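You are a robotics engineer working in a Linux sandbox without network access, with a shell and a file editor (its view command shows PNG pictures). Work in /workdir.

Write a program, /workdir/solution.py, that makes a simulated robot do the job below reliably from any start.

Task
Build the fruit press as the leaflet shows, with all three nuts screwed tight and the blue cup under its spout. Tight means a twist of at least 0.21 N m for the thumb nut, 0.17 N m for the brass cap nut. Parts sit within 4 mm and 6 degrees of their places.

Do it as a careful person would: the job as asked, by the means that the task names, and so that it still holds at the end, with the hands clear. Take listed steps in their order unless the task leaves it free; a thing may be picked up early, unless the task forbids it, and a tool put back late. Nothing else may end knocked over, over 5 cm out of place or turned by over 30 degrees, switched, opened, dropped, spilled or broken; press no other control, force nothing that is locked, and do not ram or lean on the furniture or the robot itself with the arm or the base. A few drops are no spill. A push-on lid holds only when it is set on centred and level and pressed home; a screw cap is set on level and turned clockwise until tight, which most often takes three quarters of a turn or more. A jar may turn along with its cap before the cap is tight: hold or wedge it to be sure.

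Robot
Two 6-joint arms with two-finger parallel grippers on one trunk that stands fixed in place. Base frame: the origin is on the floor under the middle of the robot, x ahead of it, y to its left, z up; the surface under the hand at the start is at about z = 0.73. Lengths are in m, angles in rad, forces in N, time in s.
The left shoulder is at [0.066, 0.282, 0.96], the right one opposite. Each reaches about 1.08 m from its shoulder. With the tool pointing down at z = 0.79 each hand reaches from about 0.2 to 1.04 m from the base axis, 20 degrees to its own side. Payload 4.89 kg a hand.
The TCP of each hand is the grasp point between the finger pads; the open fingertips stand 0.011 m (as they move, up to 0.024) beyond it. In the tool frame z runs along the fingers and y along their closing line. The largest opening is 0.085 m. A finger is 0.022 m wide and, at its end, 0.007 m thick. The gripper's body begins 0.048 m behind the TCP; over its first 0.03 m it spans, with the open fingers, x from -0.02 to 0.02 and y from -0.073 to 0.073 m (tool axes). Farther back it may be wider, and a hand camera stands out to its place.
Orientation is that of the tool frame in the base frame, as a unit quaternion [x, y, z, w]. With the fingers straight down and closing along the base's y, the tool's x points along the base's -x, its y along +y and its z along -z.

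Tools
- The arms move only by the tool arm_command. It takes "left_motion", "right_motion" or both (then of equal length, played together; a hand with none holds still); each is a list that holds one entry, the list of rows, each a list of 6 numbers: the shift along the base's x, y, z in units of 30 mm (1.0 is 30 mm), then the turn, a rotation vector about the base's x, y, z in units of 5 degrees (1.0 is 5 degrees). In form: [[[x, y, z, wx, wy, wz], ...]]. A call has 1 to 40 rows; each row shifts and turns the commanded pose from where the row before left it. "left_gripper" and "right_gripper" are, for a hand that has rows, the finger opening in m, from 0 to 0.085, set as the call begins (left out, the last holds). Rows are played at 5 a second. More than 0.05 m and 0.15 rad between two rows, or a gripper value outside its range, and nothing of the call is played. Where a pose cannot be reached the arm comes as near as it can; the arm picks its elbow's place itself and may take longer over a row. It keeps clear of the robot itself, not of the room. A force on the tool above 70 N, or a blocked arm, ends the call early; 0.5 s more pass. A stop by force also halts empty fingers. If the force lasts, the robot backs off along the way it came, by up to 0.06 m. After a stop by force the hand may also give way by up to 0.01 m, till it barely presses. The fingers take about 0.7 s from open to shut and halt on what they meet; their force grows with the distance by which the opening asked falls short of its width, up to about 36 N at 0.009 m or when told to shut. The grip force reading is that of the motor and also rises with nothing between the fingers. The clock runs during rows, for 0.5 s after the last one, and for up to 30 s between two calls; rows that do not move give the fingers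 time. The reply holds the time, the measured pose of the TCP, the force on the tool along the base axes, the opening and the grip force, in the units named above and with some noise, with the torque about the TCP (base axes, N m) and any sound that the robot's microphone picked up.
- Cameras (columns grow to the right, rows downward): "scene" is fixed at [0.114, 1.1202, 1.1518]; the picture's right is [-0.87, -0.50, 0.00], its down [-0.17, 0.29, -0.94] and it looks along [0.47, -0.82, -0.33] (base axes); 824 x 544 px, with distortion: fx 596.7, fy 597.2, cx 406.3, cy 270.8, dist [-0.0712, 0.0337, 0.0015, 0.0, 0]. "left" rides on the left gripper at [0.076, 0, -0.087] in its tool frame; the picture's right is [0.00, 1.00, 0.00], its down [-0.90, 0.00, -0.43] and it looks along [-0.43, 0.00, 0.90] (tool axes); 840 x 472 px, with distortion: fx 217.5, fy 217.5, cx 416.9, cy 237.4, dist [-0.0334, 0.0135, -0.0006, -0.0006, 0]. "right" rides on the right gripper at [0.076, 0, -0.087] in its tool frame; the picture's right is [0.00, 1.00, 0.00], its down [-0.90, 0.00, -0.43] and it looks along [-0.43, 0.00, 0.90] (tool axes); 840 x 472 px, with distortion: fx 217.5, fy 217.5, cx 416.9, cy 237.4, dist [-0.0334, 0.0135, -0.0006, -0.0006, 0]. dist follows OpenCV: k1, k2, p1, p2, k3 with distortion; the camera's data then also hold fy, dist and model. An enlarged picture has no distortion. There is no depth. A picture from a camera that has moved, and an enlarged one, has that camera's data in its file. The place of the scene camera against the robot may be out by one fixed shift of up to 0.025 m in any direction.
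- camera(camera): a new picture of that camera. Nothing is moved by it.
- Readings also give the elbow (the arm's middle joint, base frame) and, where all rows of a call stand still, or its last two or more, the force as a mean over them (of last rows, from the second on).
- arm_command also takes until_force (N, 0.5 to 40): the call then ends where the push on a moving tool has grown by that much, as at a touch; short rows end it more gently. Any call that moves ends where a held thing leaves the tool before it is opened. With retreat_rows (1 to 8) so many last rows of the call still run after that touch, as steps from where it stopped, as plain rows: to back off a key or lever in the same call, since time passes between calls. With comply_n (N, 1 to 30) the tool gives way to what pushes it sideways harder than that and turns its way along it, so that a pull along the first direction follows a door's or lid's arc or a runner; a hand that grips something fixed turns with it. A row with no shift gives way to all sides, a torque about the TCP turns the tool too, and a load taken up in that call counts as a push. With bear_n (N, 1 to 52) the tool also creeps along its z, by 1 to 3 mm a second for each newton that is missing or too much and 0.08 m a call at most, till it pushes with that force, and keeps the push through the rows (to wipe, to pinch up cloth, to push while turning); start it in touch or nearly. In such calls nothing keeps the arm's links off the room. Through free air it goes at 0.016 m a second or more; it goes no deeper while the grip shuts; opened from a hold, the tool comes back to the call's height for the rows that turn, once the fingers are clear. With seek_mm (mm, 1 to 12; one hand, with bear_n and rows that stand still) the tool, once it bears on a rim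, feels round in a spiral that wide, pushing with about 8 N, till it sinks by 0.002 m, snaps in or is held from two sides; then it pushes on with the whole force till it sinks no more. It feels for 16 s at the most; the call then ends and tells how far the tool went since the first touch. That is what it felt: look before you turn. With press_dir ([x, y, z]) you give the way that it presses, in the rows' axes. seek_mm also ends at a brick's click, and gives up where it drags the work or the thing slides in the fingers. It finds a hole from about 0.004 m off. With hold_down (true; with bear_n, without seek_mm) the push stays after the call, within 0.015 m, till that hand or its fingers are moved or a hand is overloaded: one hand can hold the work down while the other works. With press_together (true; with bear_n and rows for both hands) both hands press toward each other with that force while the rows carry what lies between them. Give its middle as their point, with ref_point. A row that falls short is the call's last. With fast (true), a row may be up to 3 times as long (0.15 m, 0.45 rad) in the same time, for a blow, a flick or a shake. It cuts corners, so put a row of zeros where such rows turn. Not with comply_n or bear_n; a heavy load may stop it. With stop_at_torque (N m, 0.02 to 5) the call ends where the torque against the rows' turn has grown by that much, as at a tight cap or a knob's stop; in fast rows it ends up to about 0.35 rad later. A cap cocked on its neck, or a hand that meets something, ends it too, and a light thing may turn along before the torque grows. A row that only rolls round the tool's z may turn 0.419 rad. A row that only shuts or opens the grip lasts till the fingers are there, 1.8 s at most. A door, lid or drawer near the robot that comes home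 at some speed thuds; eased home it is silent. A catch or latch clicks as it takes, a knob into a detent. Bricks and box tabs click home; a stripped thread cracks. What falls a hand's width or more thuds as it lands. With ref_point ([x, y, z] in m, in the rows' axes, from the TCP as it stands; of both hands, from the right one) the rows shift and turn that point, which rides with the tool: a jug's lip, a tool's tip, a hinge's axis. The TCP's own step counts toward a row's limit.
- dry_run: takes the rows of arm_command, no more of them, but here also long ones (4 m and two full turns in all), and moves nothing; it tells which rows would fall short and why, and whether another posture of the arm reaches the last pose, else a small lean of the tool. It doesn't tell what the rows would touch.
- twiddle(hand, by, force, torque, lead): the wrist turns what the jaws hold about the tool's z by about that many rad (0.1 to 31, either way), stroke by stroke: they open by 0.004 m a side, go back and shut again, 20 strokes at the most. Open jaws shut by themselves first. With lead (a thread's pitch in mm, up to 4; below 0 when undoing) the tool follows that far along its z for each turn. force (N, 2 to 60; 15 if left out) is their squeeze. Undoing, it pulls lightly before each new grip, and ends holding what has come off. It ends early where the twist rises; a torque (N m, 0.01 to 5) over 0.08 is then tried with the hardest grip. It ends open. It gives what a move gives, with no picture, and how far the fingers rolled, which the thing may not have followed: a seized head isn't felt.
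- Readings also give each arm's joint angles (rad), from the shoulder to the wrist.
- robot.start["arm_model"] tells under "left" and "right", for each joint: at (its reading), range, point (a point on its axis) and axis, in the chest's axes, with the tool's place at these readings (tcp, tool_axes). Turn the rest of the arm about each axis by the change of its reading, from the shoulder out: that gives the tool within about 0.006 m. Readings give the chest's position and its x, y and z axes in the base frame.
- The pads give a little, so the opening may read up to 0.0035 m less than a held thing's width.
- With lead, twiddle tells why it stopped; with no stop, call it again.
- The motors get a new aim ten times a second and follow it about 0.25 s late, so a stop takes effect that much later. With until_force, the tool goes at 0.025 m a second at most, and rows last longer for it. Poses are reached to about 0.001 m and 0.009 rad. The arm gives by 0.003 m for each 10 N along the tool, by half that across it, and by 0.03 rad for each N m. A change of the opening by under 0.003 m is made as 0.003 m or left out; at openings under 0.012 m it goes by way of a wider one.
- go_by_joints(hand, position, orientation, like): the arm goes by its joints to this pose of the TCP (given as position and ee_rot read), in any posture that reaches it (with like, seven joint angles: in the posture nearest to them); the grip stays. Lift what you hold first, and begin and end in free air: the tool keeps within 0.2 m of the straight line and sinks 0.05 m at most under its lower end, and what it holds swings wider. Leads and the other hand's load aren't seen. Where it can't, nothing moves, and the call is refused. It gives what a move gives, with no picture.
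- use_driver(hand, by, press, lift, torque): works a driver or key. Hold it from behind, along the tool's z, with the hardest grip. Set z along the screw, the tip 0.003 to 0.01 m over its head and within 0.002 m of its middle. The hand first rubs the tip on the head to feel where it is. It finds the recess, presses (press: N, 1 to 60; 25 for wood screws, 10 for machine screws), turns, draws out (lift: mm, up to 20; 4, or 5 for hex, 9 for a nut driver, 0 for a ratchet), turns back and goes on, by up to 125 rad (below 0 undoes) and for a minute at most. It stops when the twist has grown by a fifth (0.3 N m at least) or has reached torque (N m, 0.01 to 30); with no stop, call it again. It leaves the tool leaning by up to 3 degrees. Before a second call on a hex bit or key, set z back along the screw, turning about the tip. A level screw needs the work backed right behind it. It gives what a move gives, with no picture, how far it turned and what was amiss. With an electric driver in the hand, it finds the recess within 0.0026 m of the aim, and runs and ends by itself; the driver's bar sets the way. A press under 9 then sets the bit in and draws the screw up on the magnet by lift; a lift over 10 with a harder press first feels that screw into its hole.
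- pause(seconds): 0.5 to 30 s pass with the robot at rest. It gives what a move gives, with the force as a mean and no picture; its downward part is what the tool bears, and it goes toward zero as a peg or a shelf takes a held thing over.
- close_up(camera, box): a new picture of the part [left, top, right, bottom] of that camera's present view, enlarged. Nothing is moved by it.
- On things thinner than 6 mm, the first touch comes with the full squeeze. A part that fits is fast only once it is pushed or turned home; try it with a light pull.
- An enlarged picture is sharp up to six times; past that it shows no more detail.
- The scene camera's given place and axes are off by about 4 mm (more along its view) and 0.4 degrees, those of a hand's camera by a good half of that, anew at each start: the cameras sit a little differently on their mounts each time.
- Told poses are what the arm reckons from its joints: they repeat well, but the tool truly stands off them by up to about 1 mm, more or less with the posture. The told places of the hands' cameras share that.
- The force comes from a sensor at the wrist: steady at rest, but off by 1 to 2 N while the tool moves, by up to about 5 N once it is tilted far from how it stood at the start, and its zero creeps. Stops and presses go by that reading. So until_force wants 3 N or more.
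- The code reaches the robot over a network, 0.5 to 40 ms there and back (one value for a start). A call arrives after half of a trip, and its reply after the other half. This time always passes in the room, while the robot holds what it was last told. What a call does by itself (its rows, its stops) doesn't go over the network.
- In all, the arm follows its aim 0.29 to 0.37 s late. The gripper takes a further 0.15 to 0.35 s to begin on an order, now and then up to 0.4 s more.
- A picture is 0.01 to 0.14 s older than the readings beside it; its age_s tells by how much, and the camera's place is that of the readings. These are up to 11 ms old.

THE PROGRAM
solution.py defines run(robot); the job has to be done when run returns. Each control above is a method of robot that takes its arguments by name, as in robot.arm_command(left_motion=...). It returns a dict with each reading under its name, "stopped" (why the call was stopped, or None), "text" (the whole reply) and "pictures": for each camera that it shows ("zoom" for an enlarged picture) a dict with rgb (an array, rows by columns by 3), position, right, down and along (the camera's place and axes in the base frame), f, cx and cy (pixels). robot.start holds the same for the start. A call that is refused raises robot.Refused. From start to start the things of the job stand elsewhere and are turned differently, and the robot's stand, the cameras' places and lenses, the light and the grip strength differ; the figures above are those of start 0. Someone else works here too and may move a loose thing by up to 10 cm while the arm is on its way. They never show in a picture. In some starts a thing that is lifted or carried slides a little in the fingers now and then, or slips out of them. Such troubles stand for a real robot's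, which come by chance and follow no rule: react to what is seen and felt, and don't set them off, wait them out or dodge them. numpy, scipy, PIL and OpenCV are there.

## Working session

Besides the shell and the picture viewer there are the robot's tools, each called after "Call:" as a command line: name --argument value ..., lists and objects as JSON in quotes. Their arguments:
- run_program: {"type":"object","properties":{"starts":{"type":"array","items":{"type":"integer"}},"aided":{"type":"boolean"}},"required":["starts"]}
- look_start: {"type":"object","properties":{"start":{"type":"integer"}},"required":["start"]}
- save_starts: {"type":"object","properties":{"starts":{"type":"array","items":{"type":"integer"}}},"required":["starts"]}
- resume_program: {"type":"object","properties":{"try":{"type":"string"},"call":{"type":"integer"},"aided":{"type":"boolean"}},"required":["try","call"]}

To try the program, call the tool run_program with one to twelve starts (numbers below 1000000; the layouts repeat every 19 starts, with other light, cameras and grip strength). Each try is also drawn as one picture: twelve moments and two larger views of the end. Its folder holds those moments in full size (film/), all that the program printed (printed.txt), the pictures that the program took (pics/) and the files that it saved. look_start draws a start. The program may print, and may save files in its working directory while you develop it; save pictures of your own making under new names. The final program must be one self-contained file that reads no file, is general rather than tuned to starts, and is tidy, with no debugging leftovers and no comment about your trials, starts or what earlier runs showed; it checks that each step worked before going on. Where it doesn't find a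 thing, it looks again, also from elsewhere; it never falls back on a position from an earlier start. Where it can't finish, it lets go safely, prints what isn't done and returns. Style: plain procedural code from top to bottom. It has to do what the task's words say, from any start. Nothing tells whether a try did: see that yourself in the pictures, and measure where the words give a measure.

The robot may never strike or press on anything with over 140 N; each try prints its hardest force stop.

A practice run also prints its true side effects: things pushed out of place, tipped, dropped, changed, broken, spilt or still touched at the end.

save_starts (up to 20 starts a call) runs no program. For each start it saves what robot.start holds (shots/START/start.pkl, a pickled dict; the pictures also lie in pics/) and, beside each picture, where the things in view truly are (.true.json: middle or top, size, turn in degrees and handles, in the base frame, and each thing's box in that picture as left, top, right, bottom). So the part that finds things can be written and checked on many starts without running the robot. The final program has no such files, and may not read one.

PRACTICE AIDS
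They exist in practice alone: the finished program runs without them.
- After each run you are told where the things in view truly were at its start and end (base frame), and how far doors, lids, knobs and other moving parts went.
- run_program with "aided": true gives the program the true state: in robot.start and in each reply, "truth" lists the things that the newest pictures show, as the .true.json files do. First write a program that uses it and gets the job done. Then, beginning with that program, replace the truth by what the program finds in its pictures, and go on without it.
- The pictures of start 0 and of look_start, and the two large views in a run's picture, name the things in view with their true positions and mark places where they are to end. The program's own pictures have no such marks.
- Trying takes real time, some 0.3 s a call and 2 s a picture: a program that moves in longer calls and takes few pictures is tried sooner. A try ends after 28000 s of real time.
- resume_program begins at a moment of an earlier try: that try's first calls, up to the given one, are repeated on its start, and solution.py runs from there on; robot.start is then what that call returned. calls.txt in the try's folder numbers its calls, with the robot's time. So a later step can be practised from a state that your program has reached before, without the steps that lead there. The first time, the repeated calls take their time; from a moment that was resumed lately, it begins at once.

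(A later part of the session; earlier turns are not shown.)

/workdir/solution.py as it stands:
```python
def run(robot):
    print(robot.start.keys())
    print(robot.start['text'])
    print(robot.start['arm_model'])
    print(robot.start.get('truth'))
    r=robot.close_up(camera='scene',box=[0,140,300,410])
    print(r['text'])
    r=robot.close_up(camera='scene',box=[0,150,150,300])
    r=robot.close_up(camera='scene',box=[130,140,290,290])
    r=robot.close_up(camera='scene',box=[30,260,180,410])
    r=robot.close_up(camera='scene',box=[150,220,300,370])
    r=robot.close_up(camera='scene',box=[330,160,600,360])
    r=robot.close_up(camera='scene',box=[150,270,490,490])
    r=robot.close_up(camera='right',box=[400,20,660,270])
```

View /workdir/m1.png

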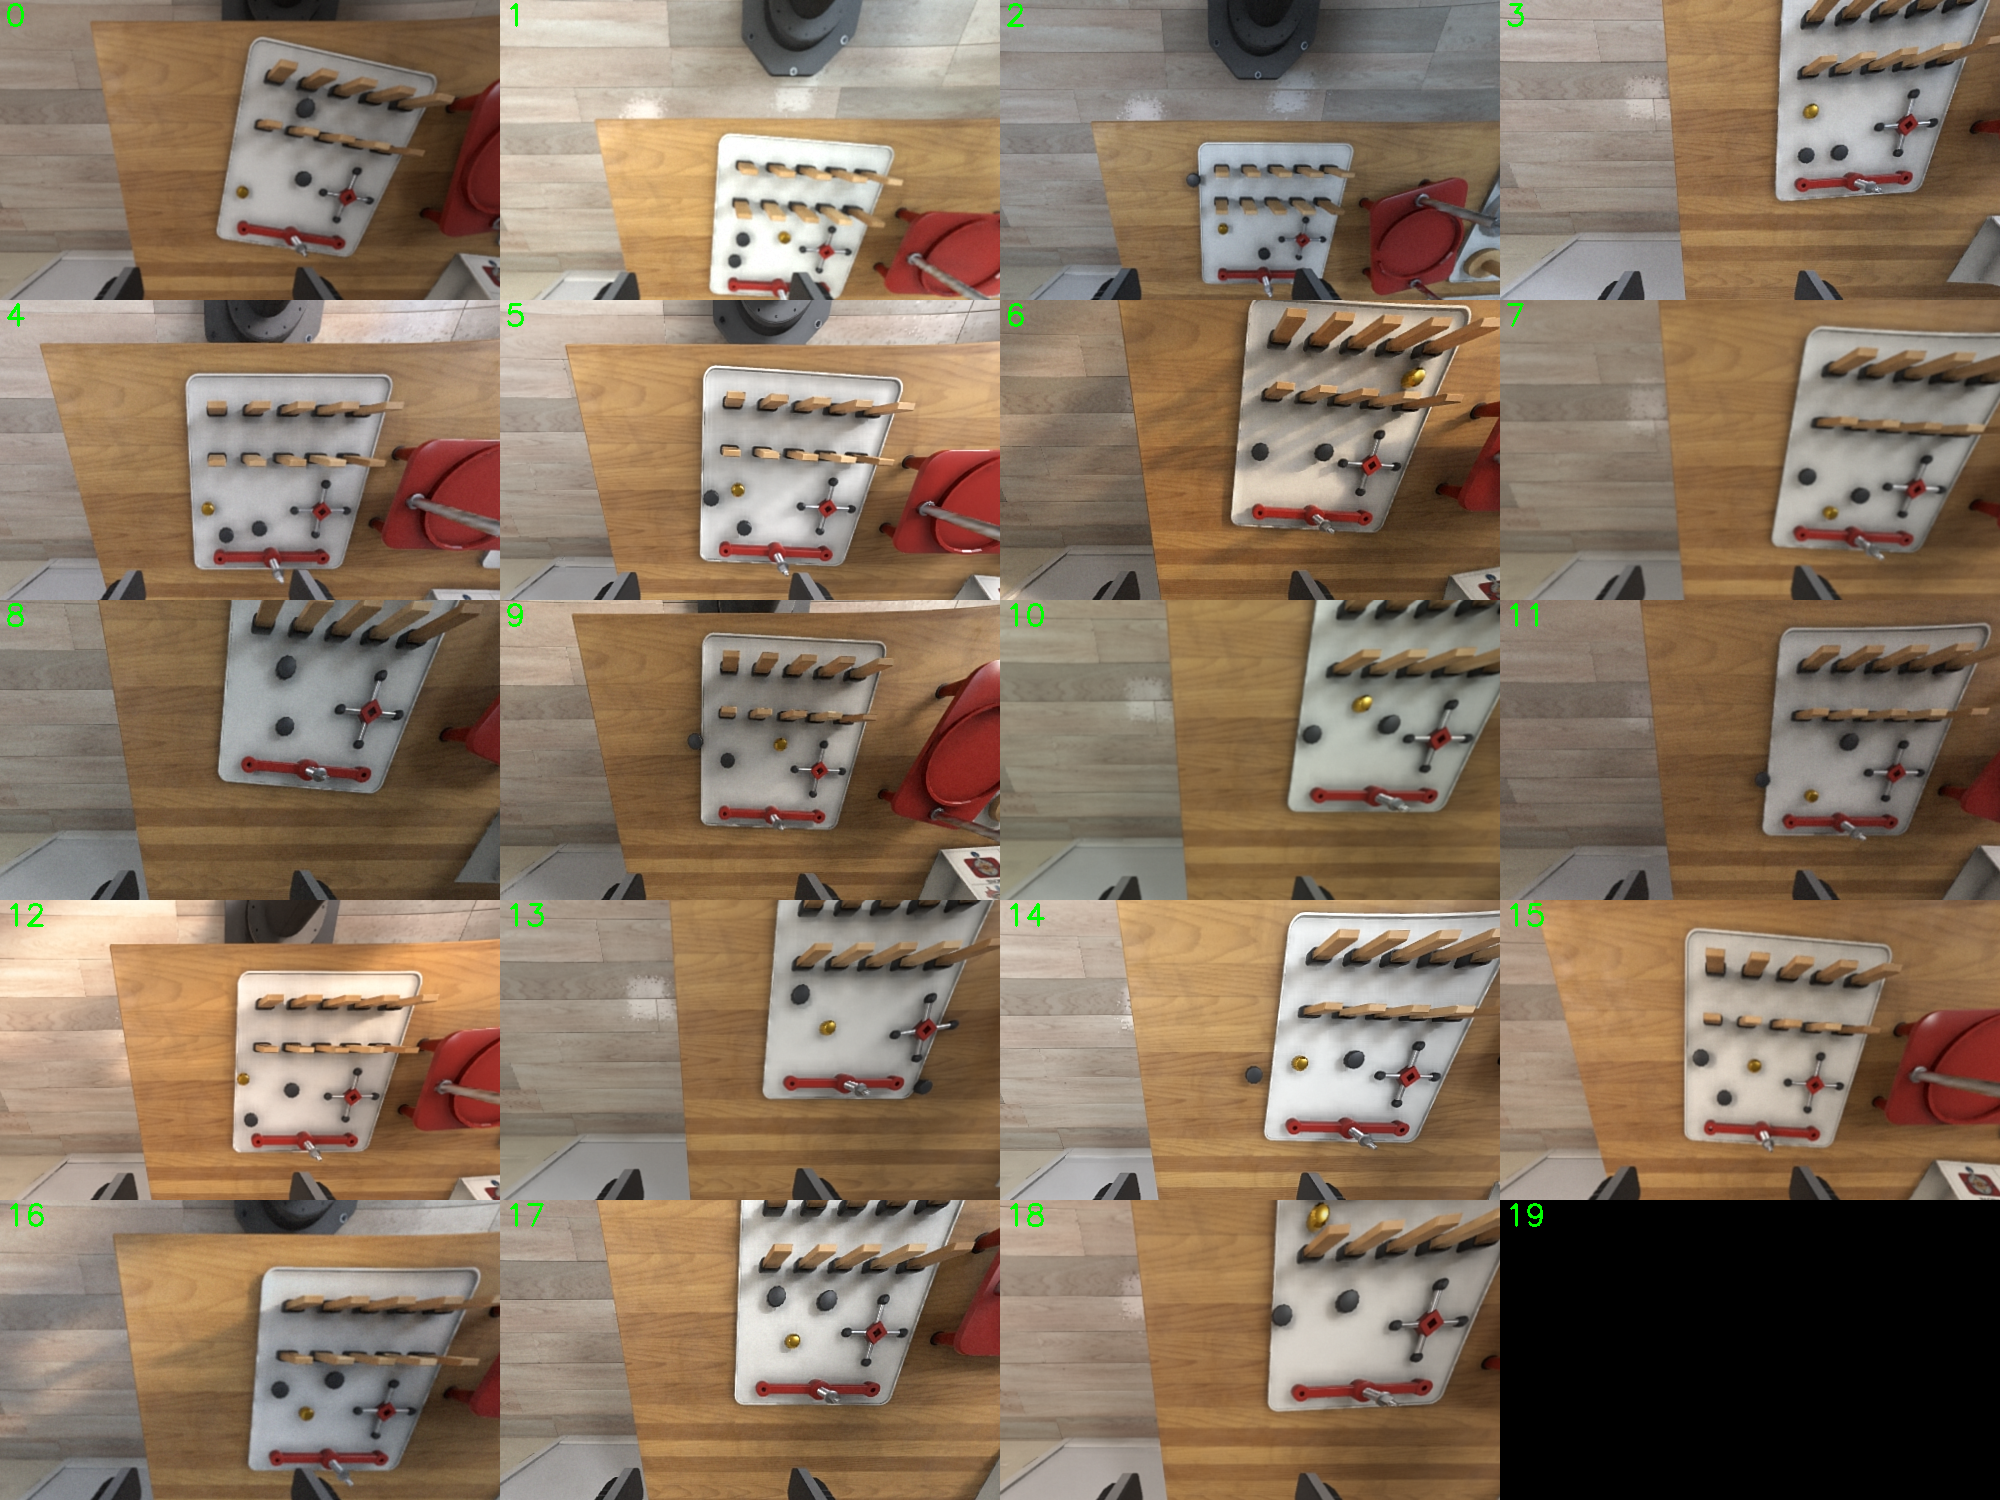

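View /workdir/m2.png

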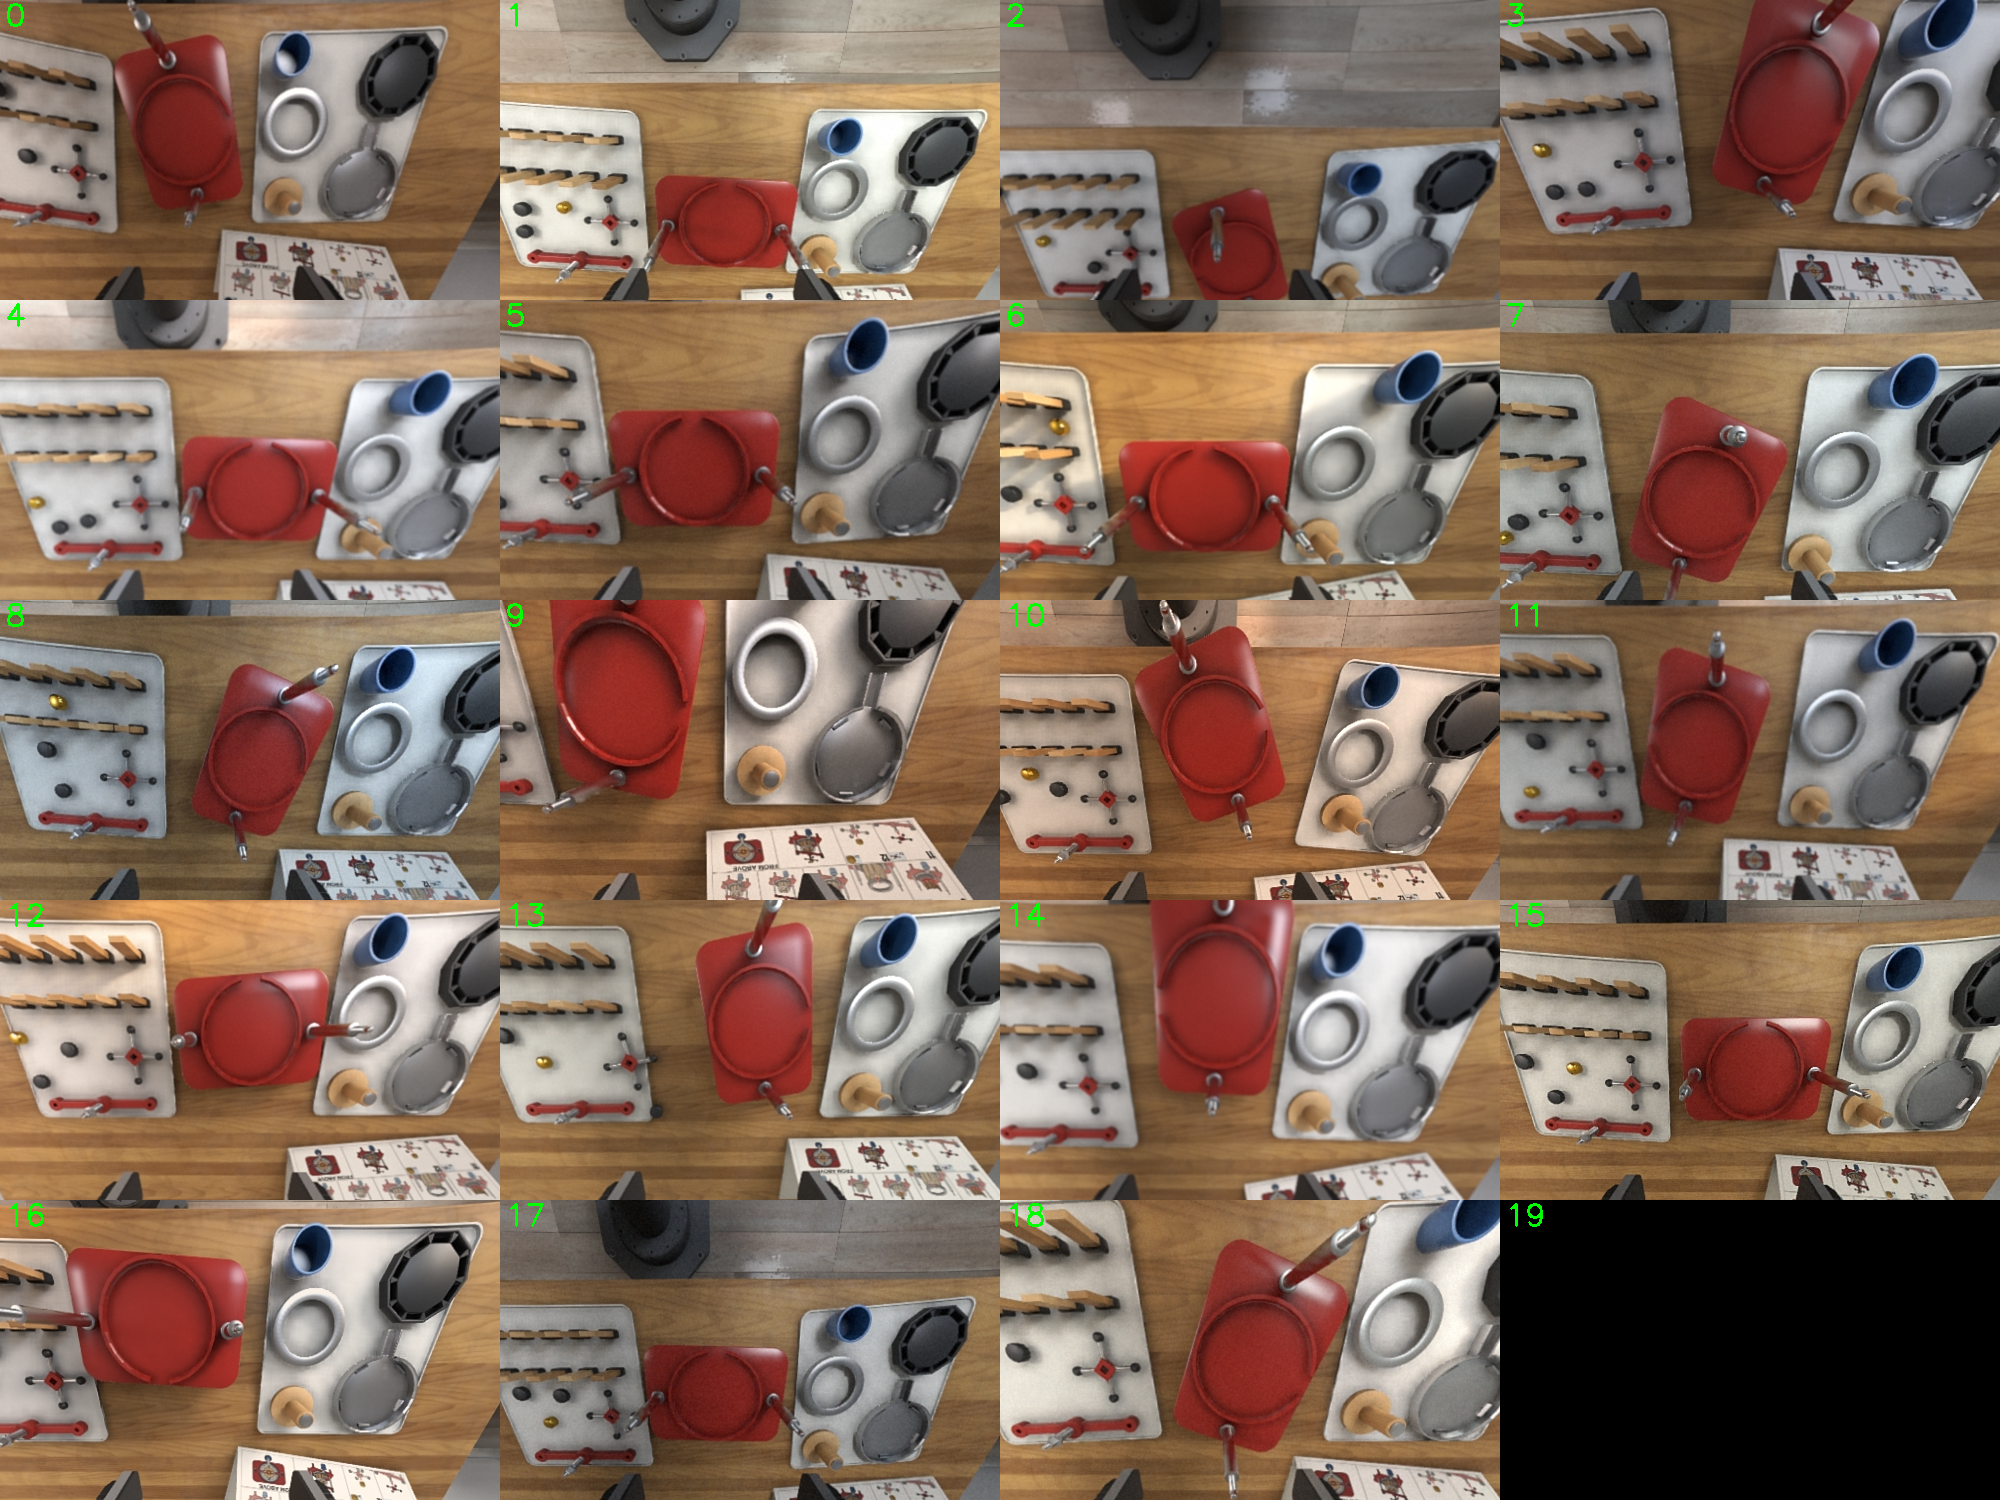

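```bash
mkdir -p /workdir/dev; cd /workdir; cat > dev/base0.py <<'E'
import numpy as np, cv2, time, os, pickle
from scipy.spatial.transform import Rotation as Rot
DOWN=Rot.from_quat([0,1,0,0])
S={}
def ori(yaw,pitch=0,roll=0):
    return Rot.from_euler('z',yaw,degrees=True)*Rot.from_euler('y',pitch,degrees=True)*Rot.from_euler('x',roll,degrees=True)*DOWN
def pose(h):
    r=S['r']; return np.array(r[h+'_position']),Rot.from_quat(r[h+'_ee_rot'])
def move(h,p,R=None,grip=None,step=0.045,**k):
    p0,R0=pose(h)
    if R is None: R=R0
    d=np.array(p)-p0; w=(R*R0.inv()).as_rotvec()
    n=int(max(1,np.ceil(np.linalg.norm(d)/step),np.ceil(np.linalg.norm(w)/0.13)))
    row=list(d/n/0.03)+list(w/n/np.radians(5))
    a={h+'_motion':[[row]*n+[[0]*6]]}
    if grip is not None:a[h+'_gripper']=grip
    t=time.time()
    r=S['robot'].arm_command(**a,**k); S['r']=r
    p1,R1=pose(h)
    print('move',h,np.round(p,4),'err',np.round((p1-p)*1000,2),np.round((R1*R.inv()).as_rotvec()*1000,1),r['stopped'],list(r['pictures']) if 'pictures' in r else None,r['time'],round(time.time()-t,2))
    return r
def project(pic,P):
    d=np.array(P)-pic['position']
    z=d@np.array(pic['along']); x=d@np.array(pic['right'])/z; y=d@np.array(pic['down'])/z
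    k=pic.get('dist',[0]*5); r2=x*x+y*y; s=1+k[0]*r2+k[1]*r2*r2
    return np.array([pic['cx']+pic['f']*x*s,pic['cy']+pic.get('fy',pic['f'])*y*s])
def zoom(h,P,half):
    pic=dict(S['robot'].start['pictures'][h])
    if h!='scene':
        p,R=pose(h); M=R.as_matrix()
        pic['position']=p+M@[0.076,0,-0.087]; pic['right']=M@[0,1,0]; pic['down']=M@[-0.9025,0,-0.4306]; pic['along']=M@[-0.4306,0,0.9025]
    u,v=project(pic,P)
    box=[int(u-half*840/472),int(v-half),int(u+half*840/472),int(v+half)]
    t=time.time()
    r=S['robot'].close_up(camera=h,box=box)
    z=r['pictures']['zoom']
    print('zoom',box,{k:v for k,v in z.items() if k!='rgb'},z['rgb'].shape,round(time.time()-t,2))
    return z
E
cat dev/base0.py > solution.py; cat >> solution.py <<'E'
def run(robot):
    S['robot']=robot; S['r']=robot.start
    print(os.getcwd(), os.listdir('.'), os.path.exists('/workdir/dev'))
    r=move('left',[0.60,0.244,1.06],ori(0)); print(r['text'])
    zoom('left',[0.55,0.244,0.80],110)
    move('left',[0.62,0.5,1.06],ori(0))
    move('left',[0.66,0.633,0.88],ori(0))
    zoom('left',[0.612,0.633,0.745],110)
    move('left',[0.50,0.653,0.84],ori(0))
    zoom('left',[0.442,0.653,0.745],90)
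    move('left',[0.57,0.477,0.86],ori(0))
    zoom('left',[0.515,0.477,0.745],90)
    zoom('left',[0.655,0.49,0.78],70)
    zoom('left',[0.399,0.499,0.76],70)
    move('left',[0.62,0.52,1.0],ori(0))
    move('left',[0.68,0.52,0.93],ori(0,-35))
    r=robot.camera(camera='left'); print(r['text'])
    zoom('left',[0.85,0.5,0.8],120)
    move('right',[0.66,-0.06,0.92],ori(0))
    r=robot.camera(camera='right')
    zoom('right',[0.66,-0.06,0.76],80)
    move('right',[0.62,0.0,0.88],ori(0))
    zoom('right',[0.58,0.02,0.74],60)
    zoom('right',[0.58,-0.14,0.74],60)
    zoom('right',[0.49,0.0,0.78],80)
E
```

```text
(no output)
```

Call:
run_program --starts '[4]' --aided true

```text
start 4: the program crashed; ended at 9 s after 11 calls; force stops 0; side effects: none; picture: runs/004_start4/film.png
truly, at the start (base frame, m): fruit press stand middle [0.55, 0.244, 0.846], turned -91.0 degrees; tasting cup middle [0.399, 0.499, 0.762], turned 143.0 degrees; juice pan middle [0.612, 0.633, 0.746], turned -90.0 degrees; basket floor middle [0.442, 0.653, 0.745], turned -90.0 degrees; wooden stave middle [0.42, 0.047, 0.779], turned -90.0 degrees; wooden stave middle [0.42, -0.009, 0.779], turned -90.0 degrees; wooden stave middle [0.42, -0.065, 0.779], turned -90.0 degrees; wooden stave middle [0.42, -0.121, 0.779], turned -90.0 degrees; wooden stave middle [0.42, -0.177, 0.779], turned -90.0 degrees; wooden stave middle [0.49, 0.047, 0.779], turned -90.0 degrees; wooden stave middle [0.49, -0.009, 0.779], turned -90.0 degrees; wooden stave middle [0.49, -0.065, 0.779], turned -90.0 degrees; wooden stave middle [0.49, -0.121, 0.779], turned -90.0 degrees; wooden stave middle [0.49, -0.177, 0.779], turned -90.0 degrees; basket hoop middle [0.515, 0.477, 0.745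], turned -90.0 degrees; press plunger middle [0.655, 0.49, 0.78], turned -2.0 degrees
truly, at the end (base frame, m): fruit press stand middle [0.55, 0.244, 0.846], turned -91.0 degrees; tasting cup middle [0.399, 0.499, 0.762], turned 143.0 degrees; juice pan middle [0.612, 0.633, 0.746], turned -90.0 degrees; basket floor middle [0.442, 0.653, 0.745], turned -90.0 degrees; wooden stave middle [0.42, 0.047, 0.779], turned -90.0 degrees; wooden stave middle [0.42, -0.009, 0.779], turned -90.0 degrees; wooden stave middle [0.42, -0.065, 0.779], turned -90.0 degrees; wooden stave middle [0.42, -0.121, 0.779], turned -90.0 degrees; wooden stave middle [0.42, -0.177, 0.779], turned -90.0 degrees; wooden stave middle [0.49, 0.047, 0.779], turned -90.0 degrees; wooden stave middle [0.49, -0.009, 0.779], turned -90.0 degrees; wooden stave middle [0.49, -0.065, 0.779], turned -90.0 degrees; wooden stave middle [0.49, -0.121, 0.779], turned -90.0 degrees; wooden stave middle [0.49, -0.177, 0.779], turned -90.0 degrees; basket hoop middle [0.515, 0.477, 0.745], turned -90.0 degrees; press plunger middle [0.655, 0.49, 0.78], turned -2.0 degrees
0001], [0.0, 1.0, 0.0], [-0.0001, 0.0, 1.0]]
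zoom [221, 43, 612, 263] {'position': array([0.524 , 0.2441, 1.1476]), 'right': array([-5.e-04,  1.e+00, -2.e-04]), 'down': array([9.023e-01, 5.000e-04, 4.310e-01]), 'along': array([ 4.311e-01,  2.000e-04, -9.023e-01]), 'f': 458.2, 'cx': 420.0, 'cy': 417.8, 'age_s': 0.029} (475, 840, 3) 0.7
move left [0.62 0.5  1.06] err [ 0.4  0.5 -0.3] [-2.  0.  0.] None [] 3.6 1.05
move left [0.66  0.633 0.88 ] err [-0.3  0.3 -0.6] [0. 0. 0.] None [] 5.7 1.02
zoom [220, 56, 612, 276] {'position': array([0.5844, 0.6332, 0.9669]), 'right': array([-8.e-04,  1.e+00,  5.e-04]), 'down': array([9.024e-01, 5.000e-04, 4.310e-01]), 'along': array([ 4.310e-01,  9.000e-04, -9.024e-01]), 'f': 457.3, 'cx': 421.2, 'cy': 389.8, 'age_s': 0.016} (475, 840, 3) 0.75
move left [0.5   0.653 0.84 ] err [ 0.1 -0.9  0.6] [ 0. -2.  0.] None [] 7.4 0.87
zoom [257, 68, 578, 248] {'position': array([0.4247, 0.652 , 0.9277]), 'right': array([-9.e-04,  1.e+00,  5.e-04]), 'down': array([9.018e-01, 6.000e-04, 4.322e-01]), 'along': array([ 0.4322,  0.001 , -0.9018]), 'f': 557.9, 'cx': 417.6, 'cy': 444.8, 'age_s': 0.02} (475, 840, 3) 0.51
move left [0.57  0.477 0.86 ] err [-0.1  0.3  0.4] [0. 0. 0.] None [] 9.3 0.97
zoom [256, 70, 576, 250] {'position': array([0.4946, 0.4774, 0.9473]), 'right': array([-3.0e-04,  1.0e+00,  1.3e-03]), 'down': array([ 9.025e-01, -3.000e-04,  4.306e-01]), 'along': array([ 0.4306,  0.0014, -0.9025]), 'f': 559.8, 'cx': 421.6, 'cy': 440.3, 'age_s': 0.024} (475, 840, 3) 0.52
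zoom [304, 239, 553, 379] {'position': array([0.4946, 0.4775, 0.9473]), 'right': array([-3.0e-04,  1.0e+00,  1.3e-03]), 'down': array([ 9.024e-01, -2.000e-04,  4.307e-01]), 'along': array([ 0.4307,  0.0013, -0.9024]), 'f': 720.1, 'cx': 379.9, 'cy': -4.9, 'age_s': 0.044} (475, 840, 3) 0.48
Traceback (most recent call last):
  File "solution.py", line 52, in run
    zoom('left',[0.399,0.499,0.76],70)
    ~~~~^^^^^^^^^^^^^^^^^^^^^^^^^^^^^^
  File "solution.py", line 35, in zoom
    r=S['robot'].close_up(camera=h,box=box)
Refused: -109 is not a number from 0 to 472
```

```bash
cd /workdir; head -c 2500 runs/004_start4/printed.txt; python3 - <<'E'
s=open('dev/base0.py').read()
s=s.replace("    box=[int(u-half*840/472),int(v-half),int(u+half*840/472),int(v+half)]","    H,W=pic['rgb'].shape[:2]; hw=half*W/H; u=np.clip(u,hw,W-hw); v=np.clip(v,half,H-half)\n    box=[int(u-hw),int(v-half),int(u+hw),int(v+half)]")
s=s.replace("print('zoom',box,{k:v for k,v in z.items() if k!='rgb'},z['rgb'].shape,round(time.time()-t,2))","print('zoom',box,z['f'])")
open('dev/base0.py','w').write(s)
E
cat dev/base0.py > solution.py; cat >> solution.py <<'E'
def run(robot):
    S['robot']=robot; S['r']=robot.start
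    r=move('left',[0.60,0.244,1.06],ori(0))
    zoom('left',[0.55,0.244,0.80],110)
    move('left',[0.62,0.5,1.06],ori(0))
    move('left',[0.66,0.633,0.88],ori(0))
    zoom('left',[0.60,0.633,0.745],110)
    move('left',[0.50,0.653,0.84],ori(0))
    zoom('left',[0.442,0.653,0.745],90)
    move('left',[0.57,0.477,0.86],ori(0))
    zoom('left',[0.515,0.477,0.745],90)
    move('left',[0.62,0.52,1.0],ori(0))
    move('left',[0.72,0.52,0.96],ori(0,-15))
    r=robot.camera(camera='left')
    zoom('left',[0.82,0.5,0.79],80)
    move('right',[0.66,-0.06,0.92],ori(0))
    r=robot.camera(camera='right')
    zoom('right',[0.66,-0.06,0.76],80)
    move('right',[0.62,0.0,0.88],ori(0))
    zoom('right',[0.58,0.02,0.74],60)
    zoom('right',[0.58,-0.14,0.74],60)
    zoom('right',[0.49,0.0,0.78],80)
E
```

```text
/workdir/runs/004_start4 ['.link', 'solution.py', 'printed.txt', 'pics'] True
move left [0.6   0.244 1.06 ] err [-0.5  0.   0.2] [0. 0. 0.] None [] 1.5 0.78
time: 1.5
left_position: [0.5995, 0.244, 1.0602]
left_ee_rot: [0.0, 1.0, 0.0, 0.0]
left_wrist_force: [0.1, -0.5, 0.0]
left_wrist_torque: [0.06, 0.01, 0.0]
left_width: 0.0853
left_gripper_force: 0.0
left_joint angles: [0.077, 0.159, 0.0, 1.611, 1.77, 1.571, 0.077]
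left_elbow: [0.126, 0.4081, 1.3799]
right_position: [0.5319, -0.1767, 1.0447]
right_ee_rot: [0.0, 1.0, 0.0, 0.0]
right_wrist_force: [-0.6, -0.2, -0.3]
right_wrist_torque: [0.02, -0.08, 0.0]
right_width: 0.0853
right_gripper_force: 0.0
right_joint angles: [0.22, 0.08, 0.0, 1.74, 1.82, 1.571, 0.22]
right_elbow: [0.092, -0.406, 1.3841]
left joints allow a turn about the tool's z of: [3.142, -2.967]
chest position: [-0.0, -0.0, 0.9599]
chest axes: [[1.0, 0.0, 0.0001], [0.0, 1.0, 0.0], [-0.0001, 0.0, 1.0]]
zoom [221, 43, 612, 263] {'position': array([0.524 , 0.2441, 1.1476]), 'right': array([-5.e-04,  1.e+00, -2.e-04]), 'down': array([9.023e-01, 5.000e-04, 4.310e-01]), 'along': array([ 4.311e-01,  2.000e-04, -9.023e-01]), 'f': 458.2, 'cx': 420.0, 'cy': 417.8, 'age_s': 0.029} (475, 840, 3) 0.7
move left [0.62 0.5  1.06] err [ 0.4  0.5 -0.3] [-2.  0.  0.] None [] 3.6 1.05
move left [0.66  0.633 0.88 ] err [-0.3  0.3 -0.6] [0. 0. 0.] None [] 5.7 1.02
zoom [220, 56, 612, 276] {'position': array([0.5844, 0.6332, 0.9669]), 'right': array([-8.e-04,  1.e+00,  5.e-04]), 'down': array([9.024e-01, 5.000e-04, 4.310e-01]), 'along': array([ 4.310e-01,  9.000e-04, -9.024e-01]), 'f': 457.3, 'cx': 421.2, 'cy': 389.8, 'age_s': 0.016} (475, 840, 3) 0.75
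move left [0.5   0.653 0.84 ] err [ 0.1 -0.9  0.6] [ 0. -2.  0.] None [] 7.4 0.87
zoom [257, 68, 578, 248] {'position': array([0.4247, 0.652 , 0.9277]), 'right': array([-9.e-04,  1.e+00,  5.e-04]), 'down': array([9.018e-01, 6.000e-04, 4.322e-01]), 'along': array([ 0.4322,  0.001 , -0.9018]), 'f': 557.9, 'cx': 417.6, 'cy': 444.8, 'age_s': 0.02} (475, 840, 3) 0.51
move left [0.57  0.477 0.86 ] err [-0.1  0.3  0.4] [0. 0. 0.] None [] 9.3 0.97
zoom [256, 70, 576, 250] {'position': array([0.4946, 0.4774, 0.9473]), 'right': array([-3.0e-04,  1.0e+00,  1.3e-03]), 'down': array([ 9.025e-01, -3.000e-04,  4.306e-01]), 'along': array([ 0.4306,  0.0014, -0.9025]), 'f': 559.8, 'cx': 421.6, 'cy': 440.3, 'age_s': 0.024} (475, 840, 3) 0.52
zoom [304, 239, 553, 379] {'position': array([0.4946, 0.4775, 0.9473]), 'right': array([-3.0e-0
```

Call:
run_program --starts '[4]'

```text
start 4: the program ran to its end; ended at 16 s after 20 calls; force stops 0; side effects: none; picture: runs/005_start4/film.png
truly, at the start (base frame, m): fruit press stand middle [0.55, 0.244, 0.846], turned -91.0 degrees; tasting cup middle [0.399, 0.499, 0.762], turned 143.0 degrees; juice pan middle [0.612, 0.633, 0.746], turned -90.0 degrees; basket floor middle [0.442, 0.653, 0.745], turned -90.0 degrees; wooden stave middle [0.42, 0.047, 0.779], turned -90.0 degrees; wooden stave middle [0.42, -0.009, 0.779], turned -90.0 degrees; wooden stave middle [0.42, -0.065, 0.779], turned -90.0 degrees; wooden stave middle [0.42, -0.121, 0.779], turned -90.0 degrees; wooden stave middle [0.42, -0.177, 0.779], turned -90.0 degrees; wooden stave middle [0.49, 0.047, 0.779], turned -90.0 degrees; wooden stave middle [0.49, -0.009, 0.779], turned -90.0 degrees; wooden stave middle [0.49, -0.065, 0.779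], turned -90.0 degrees; wooden stave middle [0.49, -0.121, 0.779], turned -90.0 degrees; wooden stave middle [0.49, -0.177, 0.779], turned -90.0 degrees; basket hoop middle [0.515, 0.477, 0.745], turned -90.0 degrees; press plunger middle [0.655, 0.49, 0.78], turned -2.0 degrees
truly, at the end (base frame, m): fruit press stand middle [0.55, 0.244, 0.846], turned -91.0 degrees; tasting cup middle [0.399, 0.499, 0.762], turned 143.0 degrees; juice pan middle [0.612, 0.633, 0.746], turned -90.0 degrees; basket floor middle [0.442, 0.653, 0.745], turned -90.0 degrees; wooden stave middle [0.42, 0.047, 0.779], turned -90.0 degrees; wooden stave middle [0.42, -0.009, 0.779], turned -90.0 degrees; wooden stave middle [0.42, -0.065, 0.779], turned -90.0 degrees; wooden stave middle [0.42, -0.121, 0.779], turned -90.0 degrees; wooden stave middle [0.42, -0.177, 0.779], turned -90.0 degrees; wooden stave middle [0.49, 0.047, 0.779], turned -90.0 degrees; wooden stave middle [0.49, -0.009, 0.779], turned -90.0 degrees; wooden stave middle [0.49, -0.065, 0.779], turned -90.0 degrees; wooden stave middle [0.49, -0.121, 0.779], turned -90.0 degrees; wooden stave middle [0.49, -0.177, 0.779], turned -90.0 degrees; basket hoop middle [0.515, 0.477, 0.745], turned -90.0 degrees; press plunger middle [0.655, 0.49, 0.78], turned -2.0 degrees
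move left [0.6   0.244 1.06 ] err [-0.5  0.   0.2] [0. 0. 0.] None [] 1.5 0.92
zoom [221, 43, 612, 263] 458.2
move left [0.62 0.5  1.06] err [ 0.4  0.5 -0.3] [-2.  0.  0.] None [] 3.6 1.12
move left [0.66  0.633 0.88 ] err [-0.3  0.3 -0.6] [0. 0. 0.] None [] 5.7 1.11
zoom [220, 43, 612, 263] 457.1
move left [0.5   0.653 0.84 ] err [ 0.1 -0.9  0.6] [ 0. -2.  0.] None [] 7.4 0.87
zoom [257, 68, 578, 248] 557.9
move left [0.57  0.477 0.86 ] err [-0.1  0.3  0.4] [0. 0. 0.] None [] 9.3 0.92
zoom [256, 70, 576, 250] 559.8
move left [0.62 0.52 1.  ] err [ 0.1  0.4 -0.3] [0. 0. 0.] None [] 11.0 0.8
move left [0.72 0.52 0.96] err [ 0.4 -0.2 -0.1] [4.  3.2 0.5] None [] 12.5 0.89
zoom [259, 155, 544, 315] 631.5
move right [ 0.66 -0.06  0.92] err [-0.3  0.5  0.1] [0. 0. 0.] None [] 14.4 0.9
zoom [274, 125, 558, 285] 632.9
move right [0.62 0.   0.88] err [-0.3 -0.   0. ] [0. 0. 0.] None [] 15.8 0.69
zoom [329, 113, 543, 233] 841.3
zoom [173, 114, 387, 234] 835.9
zoom [274, 0, 559, 160] 628.4
```

```bash
cd /workdir; ls runs/005_start4/pics | grep png | tr '\n' ' '; cat > dev/mont.py <<'E'
import sys,cv2,numpy as np,glob
def mont(ims,cols,out='/workdir/m.png',scale=1):
    h=max(i.shape[0] for i in ims); w=max(i.shape[1] for i in ims)
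    ims=[cv2.copyMakeBorder(i,0,h-i.shape[0],0,w-i.shape[1],0) for i in ims]
    while len(ims)%cols: ims.append(ims[0]*0)
    m=np.vstack([np.hstack(ims[j:j+cols]) for j in range(0,len(ims),cols)])
    if scale!=1: m=cv2.resize(m,None,fx=scale,fy=scale,interpolation=cv2.INTER_AREA)
    cv2.imwrite(out,m)
if __name__=='__main__':
    cols=int(sys.argv[1]); scale=float(sys.argv[2])
    mont([cv2.imread(f) for f in sys.argv[3:]],cols,scale=scale)
E
cd runs/005_start4/pics; python3 /workdir/dev/mont.py 2 1 $(ls *zoom.png | head -6); cp /workdir/m.png /workdir/m1.png;  python3 /workdir/dev/mont.py 2 1 $(ls *zoom.png | tail -3) $(ls *left.png | tail -1)
```

```text
000_left.png 000_right.png 000_scene.png 002_zoom.png 006_zoom.png 008_zoom.png 010_zoom.png 014_left.png 015_zoom.png 017_right.png 018_zoom.png 020_zoom.png 021_zoom.png 022_zoom.png 
```

View /workdir/m1.png

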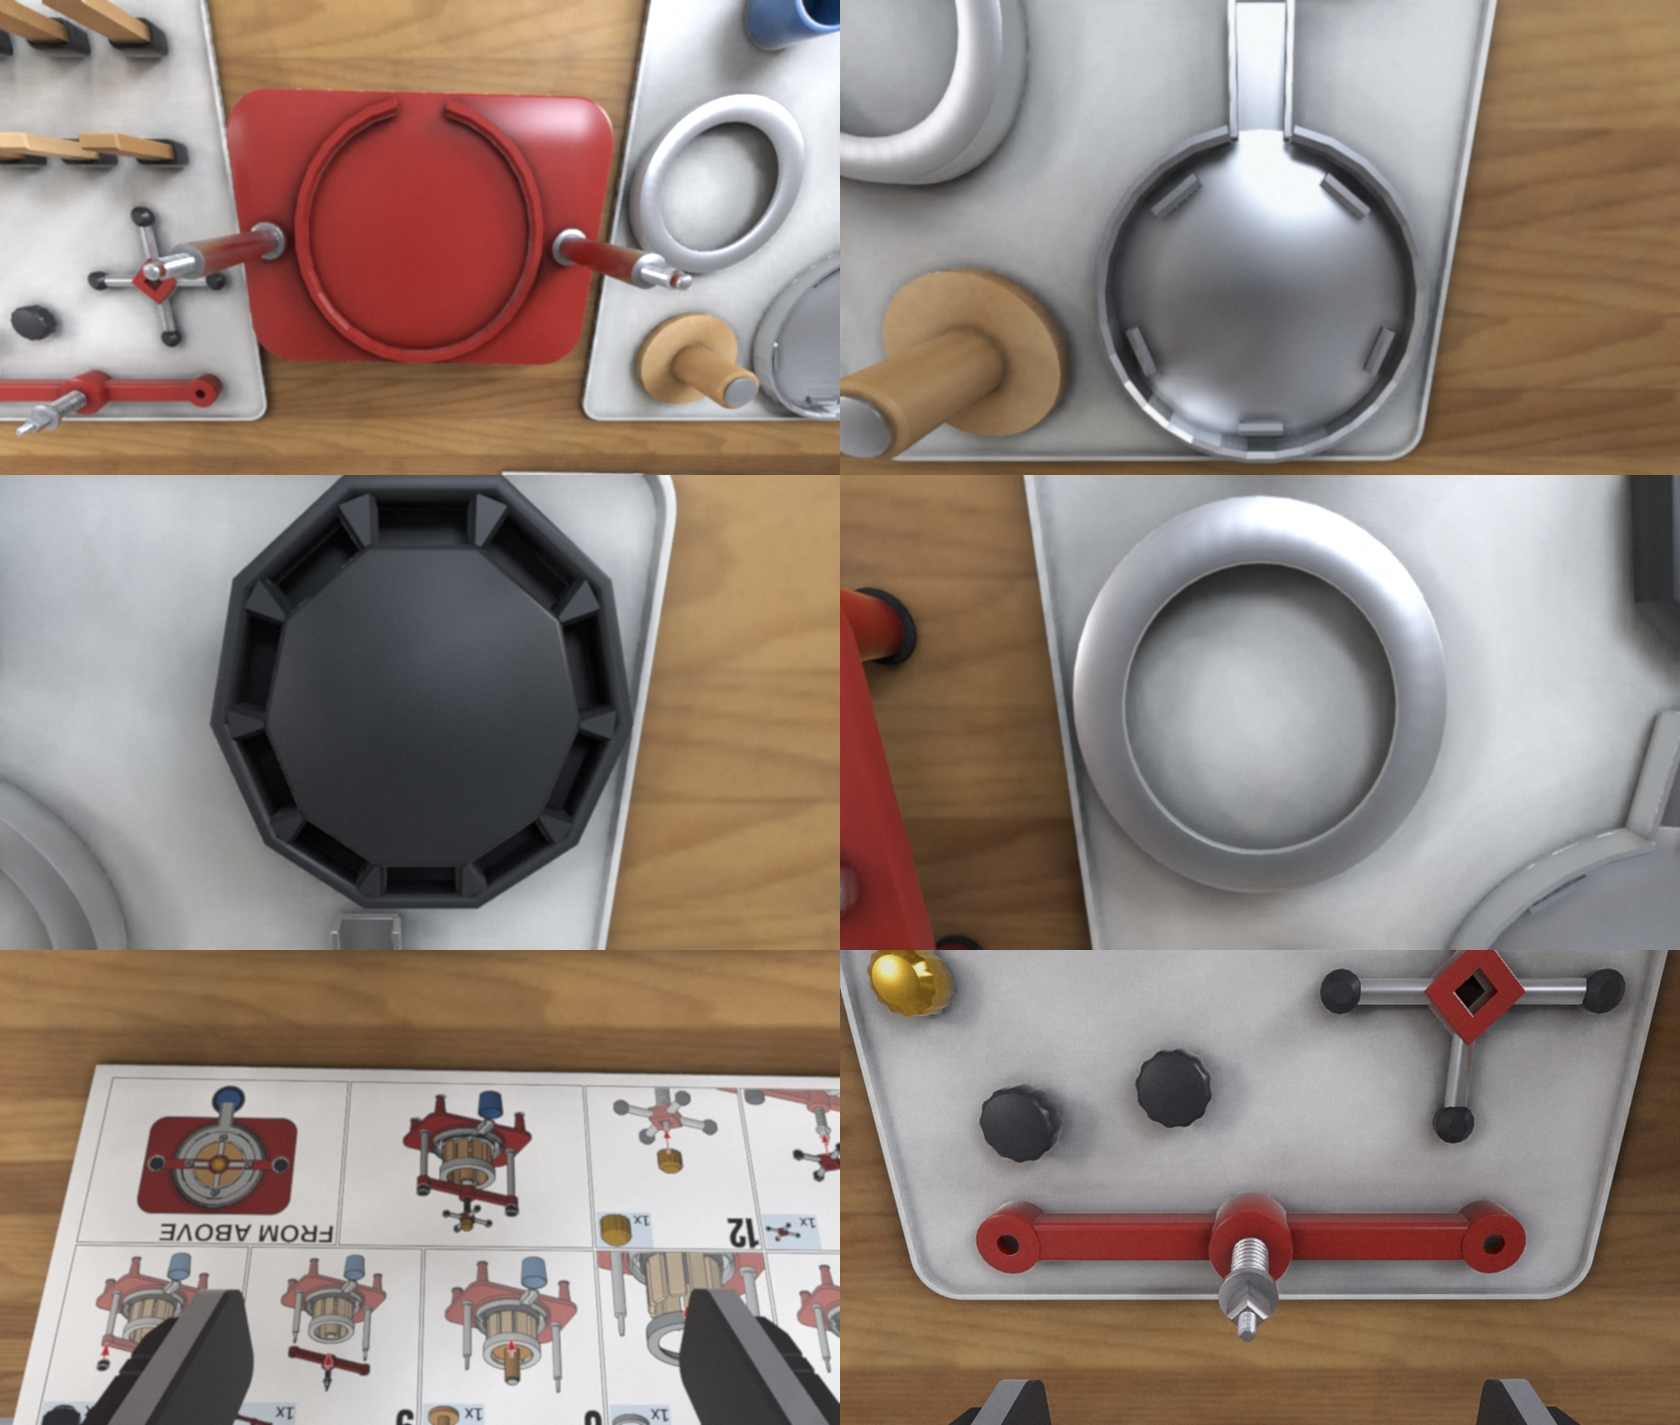

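View /workdir/m.png

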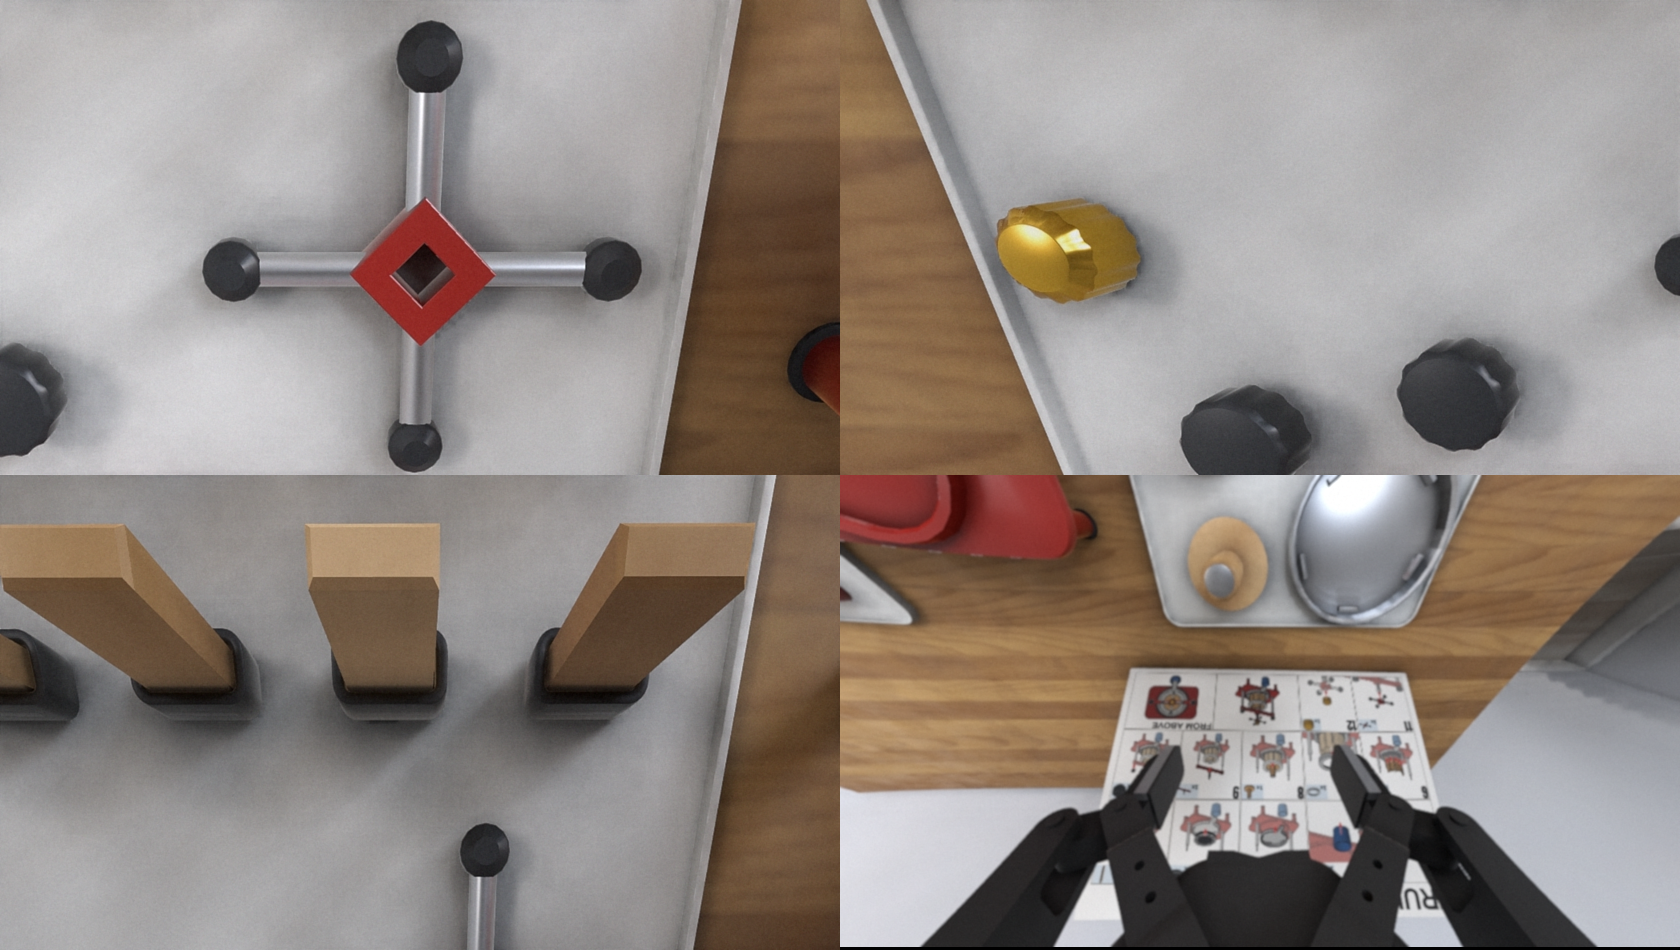

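```bash
cd /workdir; cat > dev/tools.py <<'E'
import numpy as np, cv2, json, pickle, glob, sys
sys.path.insert(0,'/workdir/dev')
from mont import mont
def load(png):
    p=json.load(open(png[:-4]+'.json')); p['rgb']=cv2.imread(png)[:,:,::-1].copy()
    for k in ('position','right','down','along'): p[k]=np.array(p[k],float)
    return p
def proj(pic,P):
    d=np.asarray(P,float)-pic['position']
    z=d@pic['along']; z=np.where(z>1e-3,z,1e-3); x=d@pic['right']/z; y=d@pic['down']/z
    k=pic.get('dist',[0]*5); r2=np.minimum(x*x+y*y,6); s=1+k[0]*r2+k[1]*r2*r2
    xd=x*s+2*k[2]*x*y+k[3]*(r2+2*x*x); yd=y*s+k[2]*(r2+2*y*y)+2*k[3]*x*y
    return np.stack([pic['cx']+pic['f']*xd,pic['cy']+pic.get('fy',pic['f'])*yd],-1)
def ortho(pic,c,z,half,res,yaw=0):
    # picture right = local +x, up = local +y
    hx,hy=(half,half) if np.isscalar(half) else half
    u=np.arange(-hx,hx+1e-9,res); v=np.arange(hy,-hy-1e-9,-res)
    U,V=np.meshgrid(u,v); a=np.radians(yaw)
    P=np.stack([c[0]+U*np.cos(a)-V*np.sin(a),c[1]+U*np.sin(a)+V*np.cos(a),U*0+z],-1)
    m=proj(pic,P).astype(np.float32)
    return cv2.remap(pic['rgb'][:,:,::-1],m[...,0],m[...,1],cv2.INTER_CUBIC)
def grid(im,res,step=0.01,col=(0,255,0)):
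    h,w=im.shape[:2]; o=im.copy()
    for i in range(-40,41):
        x=int(round((w-1)/2+i*step/res)); y=int(round((h-1)/2-i*step/res))
        if 0<=x<w: cv2.line(o,(x,0),(x,h),col,1); cv2.putText(im,str(int(round(i*step*1000))),(x+1,10),0,0.35,(0,255,255),1)
        if 0<=y<h: cv2.line(o,(0,y),(w,y),col,1); cv2.putText(im,str(int(round(i*step*1000))),(1,y-1),0,0.35,(0,255,255),1)
    return cv2.addWeighted(im,0.75,o,0.25,0)
def truth(i):
    d={}
    for c in ['scene','left','right']:
        for th in json.load(open(f'/workdir/shots/{i}/pics/000_{c}.true.json'))['things']: d[(th['name'],tuple(th['centre']))]=th
    o={}
    for k,v in d.items(): o.setdefault(k[0],[]).append(v)
    return o
E
python3 - <<'E'
import sys; sys.path.insert(0,'/workdir/dev')
from tools import *
ims=[]
for i in range(19):
    t=truth(i); s=t['fruit press stand'][0]; c=np.array(s['centre'][:2]); a=np.radians(s['yaw'])
    if abs(s['yaw']+90)<10 and i!=1: continue
    im=ortho(load(f'shots/{i}/pics/000_left.png'),c,0.735,(0.3,0.22),0.001,-90)
    def px(p): d=p-c; return (int(300-d[1]*1000),int(220-d[0]*1000))
    g=np.array([np.sin(a),-np.cos(a)]); e=np.array([np.cos(a),np.sin(a)])
    cv2.circle(im,px(c+g*0.123),26,(0,255,0),1)
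    cv2.polylines(im,[np.array([px(c+sx*e*.128+sy*g*.09) for sx,sy in((1,1),(1,-1),(-1,-1),(-1,1))])],True,(0,255,255))
    cv2.putText(im,str(i),(5,25),0,1,(0,255,0),2); ims.append(im)
mont(ims,3)
m=pickle.load(open('shots/0/start.pkl','rb'))['arm_model']
E
```

```text
(no output)
```

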